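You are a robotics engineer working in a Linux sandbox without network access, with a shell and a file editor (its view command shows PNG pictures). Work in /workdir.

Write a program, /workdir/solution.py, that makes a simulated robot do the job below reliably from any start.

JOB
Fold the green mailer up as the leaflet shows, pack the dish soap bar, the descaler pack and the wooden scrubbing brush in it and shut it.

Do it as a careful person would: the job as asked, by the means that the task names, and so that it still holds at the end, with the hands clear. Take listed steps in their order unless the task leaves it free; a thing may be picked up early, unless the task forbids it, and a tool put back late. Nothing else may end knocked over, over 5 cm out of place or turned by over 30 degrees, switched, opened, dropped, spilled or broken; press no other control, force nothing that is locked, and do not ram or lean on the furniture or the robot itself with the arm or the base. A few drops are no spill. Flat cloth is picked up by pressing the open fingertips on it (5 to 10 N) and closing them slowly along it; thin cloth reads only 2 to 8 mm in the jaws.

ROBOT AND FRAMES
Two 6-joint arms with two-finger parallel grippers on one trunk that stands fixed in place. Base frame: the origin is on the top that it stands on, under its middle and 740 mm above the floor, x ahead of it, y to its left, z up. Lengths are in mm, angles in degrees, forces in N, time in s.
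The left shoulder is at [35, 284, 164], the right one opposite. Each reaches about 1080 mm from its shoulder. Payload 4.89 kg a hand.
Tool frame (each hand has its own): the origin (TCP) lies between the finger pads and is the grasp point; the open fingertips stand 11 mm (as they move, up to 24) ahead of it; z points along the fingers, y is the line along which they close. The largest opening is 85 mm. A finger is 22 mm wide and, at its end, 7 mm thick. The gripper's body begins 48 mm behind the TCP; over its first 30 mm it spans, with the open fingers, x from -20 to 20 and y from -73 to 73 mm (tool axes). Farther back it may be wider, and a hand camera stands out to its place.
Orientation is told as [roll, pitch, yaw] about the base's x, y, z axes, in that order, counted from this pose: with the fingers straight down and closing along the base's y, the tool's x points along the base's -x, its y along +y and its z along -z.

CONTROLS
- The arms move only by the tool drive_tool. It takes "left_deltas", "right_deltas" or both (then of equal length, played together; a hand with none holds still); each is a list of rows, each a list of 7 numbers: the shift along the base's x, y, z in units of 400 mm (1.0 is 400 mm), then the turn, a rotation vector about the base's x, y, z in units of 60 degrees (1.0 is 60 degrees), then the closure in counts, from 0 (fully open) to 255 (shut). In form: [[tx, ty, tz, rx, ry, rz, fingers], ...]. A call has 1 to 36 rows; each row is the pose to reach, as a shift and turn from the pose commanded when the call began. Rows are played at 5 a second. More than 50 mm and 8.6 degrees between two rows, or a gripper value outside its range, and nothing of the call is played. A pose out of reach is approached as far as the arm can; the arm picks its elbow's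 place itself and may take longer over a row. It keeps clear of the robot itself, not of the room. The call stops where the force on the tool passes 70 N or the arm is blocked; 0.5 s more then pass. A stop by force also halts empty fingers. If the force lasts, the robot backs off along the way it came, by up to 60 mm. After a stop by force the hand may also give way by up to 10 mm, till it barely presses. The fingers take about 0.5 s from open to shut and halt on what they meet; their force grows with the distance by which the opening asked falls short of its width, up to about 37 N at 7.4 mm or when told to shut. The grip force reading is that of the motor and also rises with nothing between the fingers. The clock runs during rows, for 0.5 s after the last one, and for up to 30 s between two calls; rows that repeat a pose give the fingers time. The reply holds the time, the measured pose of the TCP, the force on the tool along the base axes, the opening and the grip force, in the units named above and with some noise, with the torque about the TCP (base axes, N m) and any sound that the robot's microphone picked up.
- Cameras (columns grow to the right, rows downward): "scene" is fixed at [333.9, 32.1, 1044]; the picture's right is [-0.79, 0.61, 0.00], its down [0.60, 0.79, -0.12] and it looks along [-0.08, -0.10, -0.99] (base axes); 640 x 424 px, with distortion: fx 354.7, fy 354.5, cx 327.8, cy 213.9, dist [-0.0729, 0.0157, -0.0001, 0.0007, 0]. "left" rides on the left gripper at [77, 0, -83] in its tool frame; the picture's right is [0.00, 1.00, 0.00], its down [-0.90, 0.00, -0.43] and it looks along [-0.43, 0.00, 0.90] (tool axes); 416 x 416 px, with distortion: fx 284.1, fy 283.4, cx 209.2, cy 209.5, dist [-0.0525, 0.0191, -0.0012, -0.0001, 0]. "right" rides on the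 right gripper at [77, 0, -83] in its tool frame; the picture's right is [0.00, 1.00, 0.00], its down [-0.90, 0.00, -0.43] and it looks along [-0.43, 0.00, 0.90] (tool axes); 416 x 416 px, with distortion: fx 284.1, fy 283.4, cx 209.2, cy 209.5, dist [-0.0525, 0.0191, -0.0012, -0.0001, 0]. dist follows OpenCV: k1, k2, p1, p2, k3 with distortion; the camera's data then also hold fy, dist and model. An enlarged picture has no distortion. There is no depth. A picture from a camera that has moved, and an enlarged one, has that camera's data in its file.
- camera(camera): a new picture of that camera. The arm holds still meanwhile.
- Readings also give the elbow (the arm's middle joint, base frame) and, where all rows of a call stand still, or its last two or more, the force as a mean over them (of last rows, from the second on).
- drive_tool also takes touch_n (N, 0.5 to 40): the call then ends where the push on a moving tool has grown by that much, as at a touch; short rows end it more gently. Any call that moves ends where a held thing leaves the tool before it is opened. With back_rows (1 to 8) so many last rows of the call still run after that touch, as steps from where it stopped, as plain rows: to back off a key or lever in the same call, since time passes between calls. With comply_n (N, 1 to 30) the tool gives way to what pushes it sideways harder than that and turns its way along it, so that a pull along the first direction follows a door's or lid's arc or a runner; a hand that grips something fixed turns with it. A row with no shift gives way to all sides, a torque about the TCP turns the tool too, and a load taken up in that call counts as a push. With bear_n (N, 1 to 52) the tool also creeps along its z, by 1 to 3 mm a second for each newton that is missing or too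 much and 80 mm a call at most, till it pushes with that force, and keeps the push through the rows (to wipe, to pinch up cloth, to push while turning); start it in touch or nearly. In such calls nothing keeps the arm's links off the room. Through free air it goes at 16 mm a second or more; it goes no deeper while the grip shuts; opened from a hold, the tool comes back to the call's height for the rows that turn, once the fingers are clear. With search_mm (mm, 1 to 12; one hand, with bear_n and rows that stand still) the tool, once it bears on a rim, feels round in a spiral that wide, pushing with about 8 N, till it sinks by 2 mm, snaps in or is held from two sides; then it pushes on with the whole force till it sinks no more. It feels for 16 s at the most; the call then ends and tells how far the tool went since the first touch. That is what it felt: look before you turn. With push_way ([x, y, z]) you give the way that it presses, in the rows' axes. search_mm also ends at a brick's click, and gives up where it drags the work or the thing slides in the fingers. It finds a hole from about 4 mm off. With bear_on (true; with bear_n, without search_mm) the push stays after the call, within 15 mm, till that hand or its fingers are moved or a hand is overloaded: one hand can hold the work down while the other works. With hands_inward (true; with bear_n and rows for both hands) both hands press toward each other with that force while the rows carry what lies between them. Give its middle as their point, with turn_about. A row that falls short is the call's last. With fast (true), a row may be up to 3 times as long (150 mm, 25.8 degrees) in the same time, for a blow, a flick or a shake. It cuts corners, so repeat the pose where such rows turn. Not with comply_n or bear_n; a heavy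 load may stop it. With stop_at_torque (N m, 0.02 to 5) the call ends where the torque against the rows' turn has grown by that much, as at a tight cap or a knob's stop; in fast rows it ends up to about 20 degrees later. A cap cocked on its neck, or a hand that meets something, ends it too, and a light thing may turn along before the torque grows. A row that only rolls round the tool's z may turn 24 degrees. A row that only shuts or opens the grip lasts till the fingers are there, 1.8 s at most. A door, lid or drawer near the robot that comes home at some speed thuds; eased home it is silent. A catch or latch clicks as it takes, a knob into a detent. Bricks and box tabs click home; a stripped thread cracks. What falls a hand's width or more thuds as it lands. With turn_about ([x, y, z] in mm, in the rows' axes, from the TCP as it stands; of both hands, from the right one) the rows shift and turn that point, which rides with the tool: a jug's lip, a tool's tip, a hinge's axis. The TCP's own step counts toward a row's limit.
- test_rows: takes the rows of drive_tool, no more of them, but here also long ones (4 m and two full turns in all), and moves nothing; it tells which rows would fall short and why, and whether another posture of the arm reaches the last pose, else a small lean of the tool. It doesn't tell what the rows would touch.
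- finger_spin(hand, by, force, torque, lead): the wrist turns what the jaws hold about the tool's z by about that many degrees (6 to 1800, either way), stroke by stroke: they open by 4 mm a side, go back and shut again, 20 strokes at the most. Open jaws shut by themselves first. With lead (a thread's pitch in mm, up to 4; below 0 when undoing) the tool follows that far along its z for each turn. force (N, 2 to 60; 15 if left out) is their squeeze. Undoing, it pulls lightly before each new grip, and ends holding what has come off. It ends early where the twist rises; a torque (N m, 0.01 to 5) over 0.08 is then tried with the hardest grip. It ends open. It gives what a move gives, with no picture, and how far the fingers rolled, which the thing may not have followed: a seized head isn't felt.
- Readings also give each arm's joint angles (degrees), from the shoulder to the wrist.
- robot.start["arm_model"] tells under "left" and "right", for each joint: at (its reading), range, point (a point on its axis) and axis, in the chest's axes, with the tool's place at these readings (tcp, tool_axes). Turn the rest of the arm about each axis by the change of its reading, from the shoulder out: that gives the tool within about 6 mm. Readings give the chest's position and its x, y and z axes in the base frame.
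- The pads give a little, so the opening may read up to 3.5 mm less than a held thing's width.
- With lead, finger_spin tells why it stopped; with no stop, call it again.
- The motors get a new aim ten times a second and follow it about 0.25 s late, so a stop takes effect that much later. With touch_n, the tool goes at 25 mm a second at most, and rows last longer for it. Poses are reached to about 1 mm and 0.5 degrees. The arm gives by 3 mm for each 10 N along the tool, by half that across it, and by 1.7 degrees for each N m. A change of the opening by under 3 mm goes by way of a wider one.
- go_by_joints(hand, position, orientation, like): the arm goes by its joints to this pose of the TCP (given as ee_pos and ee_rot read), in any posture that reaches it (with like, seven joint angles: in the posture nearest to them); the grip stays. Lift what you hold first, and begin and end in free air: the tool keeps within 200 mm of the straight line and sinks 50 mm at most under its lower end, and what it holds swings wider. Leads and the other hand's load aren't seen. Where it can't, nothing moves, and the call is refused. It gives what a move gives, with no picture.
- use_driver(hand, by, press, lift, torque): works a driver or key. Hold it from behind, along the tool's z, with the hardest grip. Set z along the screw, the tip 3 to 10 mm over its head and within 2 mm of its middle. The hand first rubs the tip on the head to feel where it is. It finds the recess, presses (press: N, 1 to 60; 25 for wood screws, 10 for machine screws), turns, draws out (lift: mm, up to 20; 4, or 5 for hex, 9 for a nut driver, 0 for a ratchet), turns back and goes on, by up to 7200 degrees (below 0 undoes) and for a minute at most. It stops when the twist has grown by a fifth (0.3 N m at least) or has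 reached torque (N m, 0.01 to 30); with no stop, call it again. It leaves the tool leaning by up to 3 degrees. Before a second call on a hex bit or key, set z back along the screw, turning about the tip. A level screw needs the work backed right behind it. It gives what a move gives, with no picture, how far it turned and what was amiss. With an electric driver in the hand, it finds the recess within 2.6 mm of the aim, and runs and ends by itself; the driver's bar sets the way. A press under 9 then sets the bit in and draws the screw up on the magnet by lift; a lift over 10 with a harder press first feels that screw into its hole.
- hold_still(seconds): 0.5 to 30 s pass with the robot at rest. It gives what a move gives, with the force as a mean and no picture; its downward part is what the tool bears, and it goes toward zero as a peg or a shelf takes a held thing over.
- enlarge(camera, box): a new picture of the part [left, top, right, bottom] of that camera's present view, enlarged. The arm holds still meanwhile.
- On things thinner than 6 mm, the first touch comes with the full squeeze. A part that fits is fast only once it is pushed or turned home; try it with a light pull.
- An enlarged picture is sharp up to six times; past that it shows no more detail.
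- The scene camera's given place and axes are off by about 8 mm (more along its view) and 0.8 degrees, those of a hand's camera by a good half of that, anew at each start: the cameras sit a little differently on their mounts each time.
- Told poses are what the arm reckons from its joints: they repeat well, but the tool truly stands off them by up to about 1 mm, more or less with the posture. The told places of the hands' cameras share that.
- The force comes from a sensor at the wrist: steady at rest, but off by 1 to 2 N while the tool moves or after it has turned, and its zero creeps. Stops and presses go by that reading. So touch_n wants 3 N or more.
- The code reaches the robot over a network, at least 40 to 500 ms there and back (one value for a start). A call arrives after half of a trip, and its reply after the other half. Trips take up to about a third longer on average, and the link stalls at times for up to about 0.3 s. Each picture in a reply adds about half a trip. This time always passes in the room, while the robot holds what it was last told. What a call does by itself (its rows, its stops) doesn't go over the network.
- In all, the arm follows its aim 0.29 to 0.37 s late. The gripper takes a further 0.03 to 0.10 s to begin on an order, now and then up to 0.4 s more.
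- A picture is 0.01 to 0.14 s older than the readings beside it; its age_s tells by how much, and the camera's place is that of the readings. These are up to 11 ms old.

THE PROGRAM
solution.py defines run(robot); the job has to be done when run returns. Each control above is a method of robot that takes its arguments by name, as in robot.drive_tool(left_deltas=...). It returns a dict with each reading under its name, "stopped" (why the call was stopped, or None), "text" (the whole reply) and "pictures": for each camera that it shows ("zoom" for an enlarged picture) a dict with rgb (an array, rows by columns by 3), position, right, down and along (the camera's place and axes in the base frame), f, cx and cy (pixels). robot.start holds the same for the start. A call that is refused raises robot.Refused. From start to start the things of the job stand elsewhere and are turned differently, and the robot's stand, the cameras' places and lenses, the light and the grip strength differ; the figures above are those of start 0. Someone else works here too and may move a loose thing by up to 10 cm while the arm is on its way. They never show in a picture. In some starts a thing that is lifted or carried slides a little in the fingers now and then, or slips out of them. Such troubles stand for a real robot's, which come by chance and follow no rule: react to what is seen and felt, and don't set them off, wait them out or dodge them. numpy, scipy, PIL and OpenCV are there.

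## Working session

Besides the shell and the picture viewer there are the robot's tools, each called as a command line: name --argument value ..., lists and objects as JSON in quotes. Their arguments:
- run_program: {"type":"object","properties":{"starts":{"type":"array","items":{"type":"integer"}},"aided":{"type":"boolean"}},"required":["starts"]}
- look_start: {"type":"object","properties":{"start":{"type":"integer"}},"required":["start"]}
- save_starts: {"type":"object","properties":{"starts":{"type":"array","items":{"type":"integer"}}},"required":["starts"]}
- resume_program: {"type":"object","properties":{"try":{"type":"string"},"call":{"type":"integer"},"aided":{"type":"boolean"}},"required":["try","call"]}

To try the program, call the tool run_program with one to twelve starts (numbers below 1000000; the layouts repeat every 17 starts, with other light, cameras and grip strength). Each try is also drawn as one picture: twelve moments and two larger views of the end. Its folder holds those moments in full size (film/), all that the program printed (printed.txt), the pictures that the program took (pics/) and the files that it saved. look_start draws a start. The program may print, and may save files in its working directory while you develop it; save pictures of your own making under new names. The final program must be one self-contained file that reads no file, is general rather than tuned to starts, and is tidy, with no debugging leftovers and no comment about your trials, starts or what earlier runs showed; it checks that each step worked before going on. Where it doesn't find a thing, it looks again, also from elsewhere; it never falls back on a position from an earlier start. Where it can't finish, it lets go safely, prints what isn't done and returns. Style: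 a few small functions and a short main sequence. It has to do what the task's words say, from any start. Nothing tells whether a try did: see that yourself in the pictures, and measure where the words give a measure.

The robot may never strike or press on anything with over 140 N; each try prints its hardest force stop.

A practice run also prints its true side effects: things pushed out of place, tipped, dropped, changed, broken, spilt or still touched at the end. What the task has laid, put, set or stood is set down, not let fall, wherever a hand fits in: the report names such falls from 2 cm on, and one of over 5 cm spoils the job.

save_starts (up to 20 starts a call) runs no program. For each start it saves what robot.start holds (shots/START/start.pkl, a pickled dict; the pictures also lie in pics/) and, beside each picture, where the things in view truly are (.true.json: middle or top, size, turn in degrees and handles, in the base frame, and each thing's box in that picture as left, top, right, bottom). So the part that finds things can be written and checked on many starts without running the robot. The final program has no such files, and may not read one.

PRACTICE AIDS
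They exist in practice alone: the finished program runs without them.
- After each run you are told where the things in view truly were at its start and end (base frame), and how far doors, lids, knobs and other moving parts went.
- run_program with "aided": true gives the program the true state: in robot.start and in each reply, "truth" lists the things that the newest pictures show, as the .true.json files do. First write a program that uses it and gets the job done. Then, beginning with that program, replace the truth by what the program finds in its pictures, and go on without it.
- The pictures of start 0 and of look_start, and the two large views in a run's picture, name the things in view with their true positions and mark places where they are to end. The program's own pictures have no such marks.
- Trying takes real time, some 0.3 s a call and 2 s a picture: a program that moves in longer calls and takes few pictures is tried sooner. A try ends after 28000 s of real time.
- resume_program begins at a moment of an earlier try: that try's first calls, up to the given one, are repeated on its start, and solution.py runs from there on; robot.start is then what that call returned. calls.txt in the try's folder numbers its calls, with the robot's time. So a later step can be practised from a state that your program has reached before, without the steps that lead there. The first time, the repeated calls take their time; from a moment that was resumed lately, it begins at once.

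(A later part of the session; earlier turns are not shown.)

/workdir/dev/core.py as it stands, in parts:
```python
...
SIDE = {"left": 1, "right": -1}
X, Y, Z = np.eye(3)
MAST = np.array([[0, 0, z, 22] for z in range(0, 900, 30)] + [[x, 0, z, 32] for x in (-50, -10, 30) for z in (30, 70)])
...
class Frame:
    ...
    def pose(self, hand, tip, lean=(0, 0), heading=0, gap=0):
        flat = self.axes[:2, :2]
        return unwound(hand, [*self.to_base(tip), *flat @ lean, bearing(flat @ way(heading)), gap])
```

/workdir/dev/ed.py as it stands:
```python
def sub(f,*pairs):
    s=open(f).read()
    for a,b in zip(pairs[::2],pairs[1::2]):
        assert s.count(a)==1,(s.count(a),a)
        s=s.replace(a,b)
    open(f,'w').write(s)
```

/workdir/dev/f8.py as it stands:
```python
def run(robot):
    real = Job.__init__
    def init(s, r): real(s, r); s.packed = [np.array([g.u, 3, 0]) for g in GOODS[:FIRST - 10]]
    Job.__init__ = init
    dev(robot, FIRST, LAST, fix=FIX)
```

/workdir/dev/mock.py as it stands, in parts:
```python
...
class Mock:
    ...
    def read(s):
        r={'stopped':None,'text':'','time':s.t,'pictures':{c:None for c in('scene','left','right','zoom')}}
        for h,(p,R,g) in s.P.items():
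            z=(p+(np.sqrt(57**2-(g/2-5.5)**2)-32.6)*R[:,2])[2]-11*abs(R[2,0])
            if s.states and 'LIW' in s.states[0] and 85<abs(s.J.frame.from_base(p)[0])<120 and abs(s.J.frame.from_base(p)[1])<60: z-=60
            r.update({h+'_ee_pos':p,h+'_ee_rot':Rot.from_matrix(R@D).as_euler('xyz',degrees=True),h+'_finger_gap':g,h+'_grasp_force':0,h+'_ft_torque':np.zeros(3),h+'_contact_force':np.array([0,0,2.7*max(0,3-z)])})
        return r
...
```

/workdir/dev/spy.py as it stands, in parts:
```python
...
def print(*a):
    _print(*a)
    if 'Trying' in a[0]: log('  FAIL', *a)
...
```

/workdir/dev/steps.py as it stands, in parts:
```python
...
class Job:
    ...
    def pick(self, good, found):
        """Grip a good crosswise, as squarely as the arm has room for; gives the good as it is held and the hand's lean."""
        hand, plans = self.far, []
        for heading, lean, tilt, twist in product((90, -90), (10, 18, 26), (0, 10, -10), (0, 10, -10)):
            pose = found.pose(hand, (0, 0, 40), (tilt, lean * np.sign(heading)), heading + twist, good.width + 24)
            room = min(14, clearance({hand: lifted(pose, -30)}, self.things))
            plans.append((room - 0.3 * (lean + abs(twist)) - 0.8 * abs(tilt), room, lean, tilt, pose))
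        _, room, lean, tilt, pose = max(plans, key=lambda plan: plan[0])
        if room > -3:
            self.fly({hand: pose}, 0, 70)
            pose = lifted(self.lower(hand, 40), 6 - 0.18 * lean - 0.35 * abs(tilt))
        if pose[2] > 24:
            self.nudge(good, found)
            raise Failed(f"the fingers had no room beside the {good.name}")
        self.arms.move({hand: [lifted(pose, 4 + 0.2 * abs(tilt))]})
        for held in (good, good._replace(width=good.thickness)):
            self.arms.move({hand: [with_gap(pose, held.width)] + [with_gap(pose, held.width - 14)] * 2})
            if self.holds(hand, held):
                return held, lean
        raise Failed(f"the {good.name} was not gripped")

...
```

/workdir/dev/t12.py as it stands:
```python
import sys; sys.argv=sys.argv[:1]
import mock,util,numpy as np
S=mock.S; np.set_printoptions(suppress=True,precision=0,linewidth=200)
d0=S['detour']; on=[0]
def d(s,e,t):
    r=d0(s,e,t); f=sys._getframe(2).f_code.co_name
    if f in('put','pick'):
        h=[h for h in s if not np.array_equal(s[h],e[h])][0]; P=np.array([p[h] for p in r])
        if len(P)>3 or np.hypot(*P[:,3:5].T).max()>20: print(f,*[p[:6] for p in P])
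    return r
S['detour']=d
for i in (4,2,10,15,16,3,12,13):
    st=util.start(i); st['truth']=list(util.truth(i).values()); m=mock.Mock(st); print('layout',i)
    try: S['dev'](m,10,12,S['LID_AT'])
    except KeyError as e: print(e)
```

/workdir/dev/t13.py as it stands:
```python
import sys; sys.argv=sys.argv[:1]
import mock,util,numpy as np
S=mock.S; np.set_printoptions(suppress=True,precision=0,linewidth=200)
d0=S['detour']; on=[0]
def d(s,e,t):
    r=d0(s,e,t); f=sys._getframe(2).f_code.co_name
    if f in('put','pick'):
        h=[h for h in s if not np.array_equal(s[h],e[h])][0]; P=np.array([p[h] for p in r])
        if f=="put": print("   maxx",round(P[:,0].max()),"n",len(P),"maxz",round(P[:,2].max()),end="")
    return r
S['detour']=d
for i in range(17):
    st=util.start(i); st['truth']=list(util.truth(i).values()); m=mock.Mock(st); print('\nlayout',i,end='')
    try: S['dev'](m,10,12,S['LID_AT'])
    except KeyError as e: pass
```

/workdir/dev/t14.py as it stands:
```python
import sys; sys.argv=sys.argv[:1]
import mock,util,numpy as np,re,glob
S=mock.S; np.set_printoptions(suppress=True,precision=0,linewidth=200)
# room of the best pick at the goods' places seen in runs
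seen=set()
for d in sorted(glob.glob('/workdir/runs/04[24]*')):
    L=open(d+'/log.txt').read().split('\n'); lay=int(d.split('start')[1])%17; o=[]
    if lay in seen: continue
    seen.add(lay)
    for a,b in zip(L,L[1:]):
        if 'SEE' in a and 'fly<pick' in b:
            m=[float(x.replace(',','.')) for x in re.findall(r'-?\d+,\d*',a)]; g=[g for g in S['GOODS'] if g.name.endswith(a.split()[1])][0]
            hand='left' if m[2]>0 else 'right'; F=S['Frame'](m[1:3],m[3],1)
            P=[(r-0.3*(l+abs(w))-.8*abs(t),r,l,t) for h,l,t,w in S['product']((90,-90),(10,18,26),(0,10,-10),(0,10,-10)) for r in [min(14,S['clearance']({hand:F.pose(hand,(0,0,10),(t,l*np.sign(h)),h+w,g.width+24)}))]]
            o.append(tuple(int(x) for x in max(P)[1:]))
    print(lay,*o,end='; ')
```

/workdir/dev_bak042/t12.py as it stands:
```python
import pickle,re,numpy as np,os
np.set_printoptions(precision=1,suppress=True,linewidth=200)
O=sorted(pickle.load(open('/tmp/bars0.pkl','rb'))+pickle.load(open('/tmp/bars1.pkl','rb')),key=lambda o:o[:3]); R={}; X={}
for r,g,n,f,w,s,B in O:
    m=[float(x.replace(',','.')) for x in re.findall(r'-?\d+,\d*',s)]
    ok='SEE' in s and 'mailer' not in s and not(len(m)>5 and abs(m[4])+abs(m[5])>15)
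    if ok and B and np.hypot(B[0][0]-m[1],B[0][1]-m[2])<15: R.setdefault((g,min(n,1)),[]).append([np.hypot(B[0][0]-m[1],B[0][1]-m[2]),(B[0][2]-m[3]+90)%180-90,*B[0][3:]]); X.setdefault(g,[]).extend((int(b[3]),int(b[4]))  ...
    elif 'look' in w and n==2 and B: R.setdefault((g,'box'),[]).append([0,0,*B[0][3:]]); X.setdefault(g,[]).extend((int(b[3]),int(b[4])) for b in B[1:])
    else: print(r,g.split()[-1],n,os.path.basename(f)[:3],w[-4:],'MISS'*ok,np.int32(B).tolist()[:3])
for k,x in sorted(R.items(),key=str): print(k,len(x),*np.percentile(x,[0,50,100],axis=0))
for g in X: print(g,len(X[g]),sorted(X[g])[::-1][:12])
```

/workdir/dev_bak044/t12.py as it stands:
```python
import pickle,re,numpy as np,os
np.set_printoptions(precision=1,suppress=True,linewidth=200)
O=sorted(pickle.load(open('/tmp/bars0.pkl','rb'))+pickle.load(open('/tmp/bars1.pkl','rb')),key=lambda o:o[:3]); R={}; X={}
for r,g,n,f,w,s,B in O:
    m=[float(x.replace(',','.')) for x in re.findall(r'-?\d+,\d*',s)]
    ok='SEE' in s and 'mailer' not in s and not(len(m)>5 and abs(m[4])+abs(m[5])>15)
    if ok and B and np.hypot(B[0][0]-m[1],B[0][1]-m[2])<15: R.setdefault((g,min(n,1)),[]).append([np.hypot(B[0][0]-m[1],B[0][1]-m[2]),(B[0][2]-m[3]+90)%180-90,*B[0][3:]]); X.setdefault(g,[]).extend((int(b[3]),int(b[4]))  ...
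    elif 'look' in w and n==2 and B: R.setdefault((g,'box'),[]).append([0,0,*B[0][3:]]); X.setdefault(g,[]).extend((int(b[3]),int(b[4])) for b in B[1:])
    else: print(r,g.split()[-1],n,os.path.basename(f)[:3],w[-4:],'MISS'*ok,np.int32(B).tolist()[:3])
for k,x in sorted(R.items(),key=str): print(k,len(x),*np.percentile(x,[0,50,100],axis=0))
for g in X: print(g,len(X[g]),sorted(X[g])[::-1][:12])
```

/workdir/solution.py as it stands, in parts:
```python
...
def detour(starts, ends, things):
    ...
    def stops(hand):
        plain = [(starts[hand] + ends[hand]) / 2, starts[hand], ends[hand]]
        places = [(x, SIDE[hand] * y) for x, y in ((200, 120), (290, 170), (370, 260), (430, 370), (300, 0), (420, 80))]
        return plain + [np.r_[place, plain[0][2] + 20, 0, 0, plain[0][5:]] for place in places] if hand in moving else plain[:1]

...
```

```bash
cd /workdir/dev; sed -e 's/if len(P)>3 or .*/if 1: print(f,*[p[:6] for p in P])/' -e 's/for i in (4,2,10,15,16,3,12,13)/for i in (14,)/' t12.py > t14.py; python t14.py; sed -i 's/(300, 0), (420, 80))/(300, 0), (340, 110), (420, 80))/' ../solution.py; python t14.py
```

```text
layout 14
pick [267.  85. 160.   9.  -7. 142.] [290. 170. 135.   0.   0. 213.] [225. 115.  70.   2. -10. 284.]
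put [226. 112.  64.   2. -10. 284.] [420.  80.  84.   0.   0. 141.] [281.  78.  64.  10.  -0.  -2.]
pick [416. 124. 160.  11.  -5. 157.] [391. 132. 115.   6.  -7. 218.] [367. 141.  70.   2. -10. 279.]
put [367. 138.  64.   2. -10. 279.] [367. 138.  64.   2. -10. 279.] [281.  78.  64.  10.  -0.  -2.]
pick [342. 105. 160.  10.  -6. 150.] [319. 116. 115.   6.  -8. 214.] [296. 128.  70.   1. -10. 278.]
put [296. 125.  64.   1. -10. 278.] [289. 102.  64.   6.  -5. 138.] [281.  78.  64.  10.  -0.  -2.]
layout 14
pick [267.  85. 160.   9.  -7. 142.] [290. 170. 135.   0.   0. 213.] [225. 115.  70.   2. -10. 284.]
put [226. 112.  64.   2. -10. 284.] [420.  80.  84.   0.   0. 141.] [281.  78.  64.  10.  -0.  -2.]
pick [416. 124. 160.  11.  -5. 157.] [391. 132. 115.   6.  -7. 218.] [367. 141.  70.   2. -10. 279.]
put [367. 138.  64.   2. -10. 279.] [367. 138.  64.   2. -10. 279.] [281.  78.  64.  10.  -0.  -2.]
pick [342. 105. 160.  10.  -6. 150.] [319. 116. 115.   6.  -8. 214.] [296. 128.  70.   1. -10. 278.]
put [296. 125.  64.   1. -10. 278.] [289. 102.  64.   6.  -5. 138.] [281.  78.  64.  10.  -0.  -2.]
```

```bash
cd /workdir/dev; for v in "360, 130" "370, 110" "380, 130" "340, 150"; do cat core.py sight.py steps.py main.py spy.py f1.py | sed "s/(300, 0), (420, 80))/(300, 0), ($v), (420, 80))/" > ../solution.py; python t14.py | sed -n 3p; done
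cat core.py sight.py steps.py main.py spy.py f1.py | sed 's/plans.append((room - 0.3 \* (lean + abs(twist)) - 0.8 \* abs(tilt),/plans.append((room - 0.3 * (lean + abs(twist)) - 0.8 * abs(tilt) - SIDE[hand] * pose[5] \/ 200,/' > ../solution.py; python t14.py; python t13.py
```

```text
put [226. 112.  64.   2. -10. 284.] [360. 130.  84.   0.   0. 141.] [281.  78.  64.  10.  -0.  -2.]
put [226. 112.  64.   2. -10. 284.] [420.  80.  84.   0.   0. 141.] [281.  78.  64.  10.  -0.  -2.]
put [226. 112.  64.   2. -10. 284.] [380. 130.  84.   0.   0. 141.] [281.  78.  64.  10.  -0.  -2.]
put [226. 112.  64.   2. -10. 284.] [340. 150.  84.   0.   0. 141.] [281.  78.  64.  10.  -0.  -2.]
layout 14
pick [267.  85. 160.   9.  -7. 142.] [245. 104. 115.   3.   1. 123.] [223. 123.  70.  -2.  10. 104.]
put [222. 126.  64.  -2.  10. 104.] [252. 102.  64.   4.   5.  51.] [281.  78.  64.  10.  -0.  -2.]
pick [416. 124. 160.  11.  -5. 157.] [391. 136. 115.   5.   3. 128.] [365. 149.  70.  -2.  10.  99.]
put [365. 152.  64.  -2.  10.  99.] [365. 152.  64.  -2.  10.  99.] [281.  78.  64.  10.  -0.  -2.]
pick [342. 105. 160.  10.  -6. 150.] [342. 105. 160.  10.  -6. 150.] [294. 136.  70.  -1.  10.  98.]
put [294. 139.  64.  -1.  10.  98.] [294. 139.  64.  -1.  10.  98.] [281.  78.  64.  10.  -0.  -2.]

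layout 0   maxx 281 n 3 maxz 64   maxx 300 n 3 maxz 64   maxx 281 n 3 maxz 64
layout 1   maxx 281 n 3 maxz 86   maxx 317 n 3 maxz 64   maxx 281 n 3 maxz 64
layout 2   maxx 281 n 3 maxz 86   maxx 281 n 3 maxz 64   maxx 281 n 3 maxz 64
layout 3   maxx 281 n 3 maxz 64   maxx 281 n 3 maxz 64   maxx 281 n 3 maxz 64
layout 4   maxx 281 n 3 maxz 86   maxx 281 n 3 maxz 64   maxx 281 n 3 maxz 64
layout 5   maxx 284 n 3 maxz 64   maxx 281 n 3 maxz 64   maxx 281 n 3 maxz 64
layout 6   maxx 348 n 3 maxz 64   maxx 281 n 3 maxz 86   maxx 281 n 3 maxz 64
layout 7   maxx 317 n 3 maxz 64   maxx 281 n 3 maxz 75   maxx 281 n 3 maxz 64
layout 8   maxx 288 n 3 maxz 64   maxx 281 n 3 maxz 64   maxx 281 n 3 maxz 64
layout 9   maxx 281 n 3 maxz 64   maxx 324 n 3 maxz 64   maxx 281 n 3 maxz 64
layout 10   maxx 281 n 3 maxz 64   maxx 281 n 3 maxz 75   maxx 281 n 3 maxz 64
layout 11   maxx 281 n 3 maxz 64   maxx 281 n 3 maxz 64   maxx 281 n 3 maxz 64
layout 12   maxx 281 n 3 maxz 64   maxx 281 n 3 maxz 86   maxx 281 n 3 maxz 86
layout 13   maxx 281 n 3 maxz 64   maxx 287 n 3 maxz 64   maxx 281 n 3 maxz 64
layout 14   maxx 281 n 3 maxz 64   maxx 365 n 3 maxz 64   maxx 294 n 3 maxz 64
layout 15   maxx 281 n 3 maxz 64   maxx 281 n 3 maxz 75   maxx 281 n 3 maxz 64
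layout 16   maxx 281 n 3 maxz 75   maxx 281 n 3 maxz 64   maxx 281 n 3 maxz 64
```

```bash
cd /workdir/dev; python - <<'E'
from ed import sub
sub('steps.py',
'''            plans.append((room - 0.3 * (lean + abs(twist)) - 0.8 * abs(tilt), room, lean, tilt, pose))
''','''            skew, winding = 0.3 * (lean + abs(twist)) + 0.8 * abs(tilt), SIDE[hand] * pose[5] / 200
            plans.append((room - skew - winding, room, lean, tilt, pose))
''')
E
cat core.py sight.py steps.py main.py spy.py f8.py > ../solution.py; echo "FIRST, LAST, FIX = 11, 12, [-0.25, 4.12, -1.01, -0.13, -0.21, 0.14]" >> ../solution.py; python -m py_compile ../solution.py
```

```text
(no output)
```

resume_program --try "044_start40005" --call 187 --aided true

```text
start 40005: the program ran to its end; ended at 716 s after 53 calls; force stops 0; side effects: none; picture: runs/050_start40005/film.png
truly, at the start (base frame, mm): green mailer middle [96.0, -198.0, 2.0], turned 57.0 degrees; dish soap bar middle [207.0, 333.0, 18.0], turned -165.0 degrees; green mailer inside top [92.0, -195.0, 3.0], turned 57.0 degrees; descaler pack middle [237.0, 191.0, 18.0], turned -170.0 degrees; wooden scrubbing brush middle [222.0, 262.0, 19.0], turned -171.0 degrees; bread board middle [222.0, 262.0, 5.0], turned -168.0 degrees
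truly, at the end (base frame, mm): green mailer middle [231.0, -95.0, 2.0], turned 88.0 degrees; dish soap bar middle [231.0, -36.0, 12.0], turned 179.0 degrees; green mailer inside top [227.0, -95.0, 3.0], turned 88.0 degrees; descaler pack middle [225.0, -154.0, 12.0], turned 175.0 degrees; wooden scrubbing brush middle [225.0, -96.0, 13.0], turned 178.0 degrees; green mailer left lid wing middle [185.0, -182.0, 123.0], turned to 86.9 degrees (shut 90.0, open 0.0); green mailer left wall top middle [228.0, -190.0, 64.0], turned to 92.9 degrees (shut 90.0, open 0.0); green mailer left outer wall middle [228.0, -194.0, 33.0], turned to 89.6 degrees (shut 90.0, open 0.0); green mailer left inner wall middle [228.0, -186.0, 33.0], turned to 86.4 degrees (shut 90.0, open 0.0); bread board middle [223.0, 255.0, 5.0], turned -168.0 degrees; green mailer right lid wing middle [190.0, -5.0, 123.0], turned to 86.4 degrees (shut 90.0, open 0.0); green mailer right wall top middle [234.0, 0.0, 64.0], turned to 93.4 degrees (shut 90.0, open 0.0); green mailer tuck flap middle [162.0, -93.0, 207.0], turned to 3.5 degrees (shut 90.0, open 0.0); green mailer front wall middle [290.0, -97.0, 33.0], turned to 89.7 degrees (shut 90.0, open 0.0); green mailer right outer wall middle [234.0, 3.0, 33.0], turned to 89.6 degrees (shut 90.0, open 0.0); green mailer right inner wall middle [234.0, -4.0, 33.0], turned to 85.9 degrees (shut 90.0, open 0.0)
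truly, parts that move: green mailer tuck flap turns from 90 (shut) to 0 (open) degrees: 3.5 at the start, 3.5 to 3.5 on the way, 3.5 at the end; green mailer right lid wing turns from 90 (shut) to 0 (open) degrees: 86.4 at the start, 86.4 to 86.4 on the way, 86.4 at the end; green mailer lid turns from 90 (shut) to 0 (open) degrees: 2.4 at the start, 2.4 to 2.4 on the way, 2.4 at the end; green mailer left lid wing turns from 90 (shut) to 0 (open) degrees: 86.9 at the start, 86.9 to 86.9 on the way, 86.9 at the end; green mailer right wall top turns from 90 (shut) to 0 (open) degrees: 93.4 at the start, 93.4 to 93.4 on the way, 93.4 at the end; green mailer front wall turns from 90 (shut) to 0 (open) degrees: 89.7 at the start, 89.7 to 89.7 on the way, 89.7 at the end; green mailer left wall top turns from 90 (shut) to 0 (open) degrees: 92.9 at the start, 92.9 to 92.9 on the way, 92.9 at the end; green mailer right inner wall turns from 90 (shut) to 0 (open) degrees: 85.9 at the start, 85.9 to 85.9 on the way, 85.9 at the end
Trying again: the fingers had no room beside the descaler pack.
```

```bash
cd /workdir/dev; python - <<'E'
s=open('core.py').read()
if not s.startswith('"""'):
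    open('core.py','w').write('''"""Fold a roll-end mailer up from its flat blank, pack three goods in it and shut it. Lengths in mm, angles in degrees."""

'''+s)
E
cat core.py sight.py steps.py main.py spy.py f1.py > ../solution.py; python mock.py 1 9 14 | grep -v '^   ' | cut -c1-400
cat core.py sight.py steps.py main.py > ../solution.py; cd ..; python -m pyflakes solution.py 2>&1 | head; awk 'length>140' solution.py | wc -l; wc solution.py; grep -n '#' solution.py; python - <<'E'
import ast,re
s=open('/workdir/solution.py').read(); t=ast.parse(s)
names=set()
for n in ast.walk(t):
    if isinstance(n,(ast.FunctionDef,ast.ClassDef)): names.add(n.name)
    if isinstance(n,(ast.Import,ast.ImportFrom)):
        for a in n.names: names.add(a.asname or a.name)
    if isinstance(n,ast.Name) and isinstance(n.ctx,ast.Store): names.add(n.id)
print([n for n in names if len(re.findall(r'\b'+n+r'\b',s))<2])
print(sorted(((n.end_lineno-n.lineno+1,n.name) for n in ast.walk(t) if isinstance(n,ast.FunctionDef)),reverse=True)[:8])
E
cp -r dev dev_bak050
```

```text
1 t=657 {'hold_down:532<ears:661': (3, 'left mast'), 'ears:662': (8, 'left mast')}
9 t=677 {'hold_down:532<ears:661': (3, 'left mast'), 'ears:662': (8, 'left mast')}
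14 t=658 {'hold_down:532<ears:661': (3, 'left mast'), 'ears:662': (8, 'left mast')}
python3.13: No module named pyflakes
2
  968  6619 51149 solution.py
47:# A hand's pose is [x, y, z, lean_x, lean_y, heading, gap]: the point between the fingertips, the
48:# degrees that the wrist leans toward x and y, the direction of the camera's side, and the opening.
216:            if parted:  # Card that slides off a finger ends the call and relaxes both hands.
253:# The mailer in its own frame: u along the front wall, v from the floor's middle toward the lid.
351:# Where the mailer stands for each stage, as (x, y, heading of v), when it starts on the robot's right.
357:# A good stands out from the table where its tint passes the wood's by these levels; u is its place in the mailer.
465:    # Seeing
520:    # Front and back wall
641:    # Ears and side walls
734:    # Wings
766:    # Goods
871:    # Lid
['X', 'run', 'Y']
[(31, 'detour'), (29, 'bring'), (29, 'arm_balls'), (25, 'move'), (23, 'stand_up'), (22, 'put'), (21, 'swing_lid'), (21, 'pick')]
```

```bash
cd /workdir/dev; python - <<'E'
from ed import sub
sub('core.py','X, Y, Z = np.eye(3)','Z = np.array([0.0, 0.0, 1.0])')
E
awk 'length>140 {print FILENAME": "$0}' core.py sight.py steps.py main.py
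cat core.py sight.py steps.py main.py spy.py f1.py > ../solution.py; python mock.py 2 | grep -v '^   ' | cut -c1-300
cat core.py sight.py steps.py main.py > ../solution.py; md5sum ../solution.py
```

```text
steps.py: WALLS_AT, FAR_EARS_AT, SIDES_AT, NEAR_WING_AT, LID_AT = (255, -185, 170), (255, -170, 197), (255, -160, 213), (255, -140, 230), (230, -95, 178)
steps.py:         starts, ends = ({**arms.pose, **aloft({hand: poses[hand] for hand in goals}, height or self.height)} for poses in (arms.pose, goals))
2 t=680 {'hold_down:532<ears:661': (3, 'right mast'), 'ears:662': (8, 'right mast')}
4ec0e51deb52dca6c7fbf94d49bafd60  ../solution.py
```

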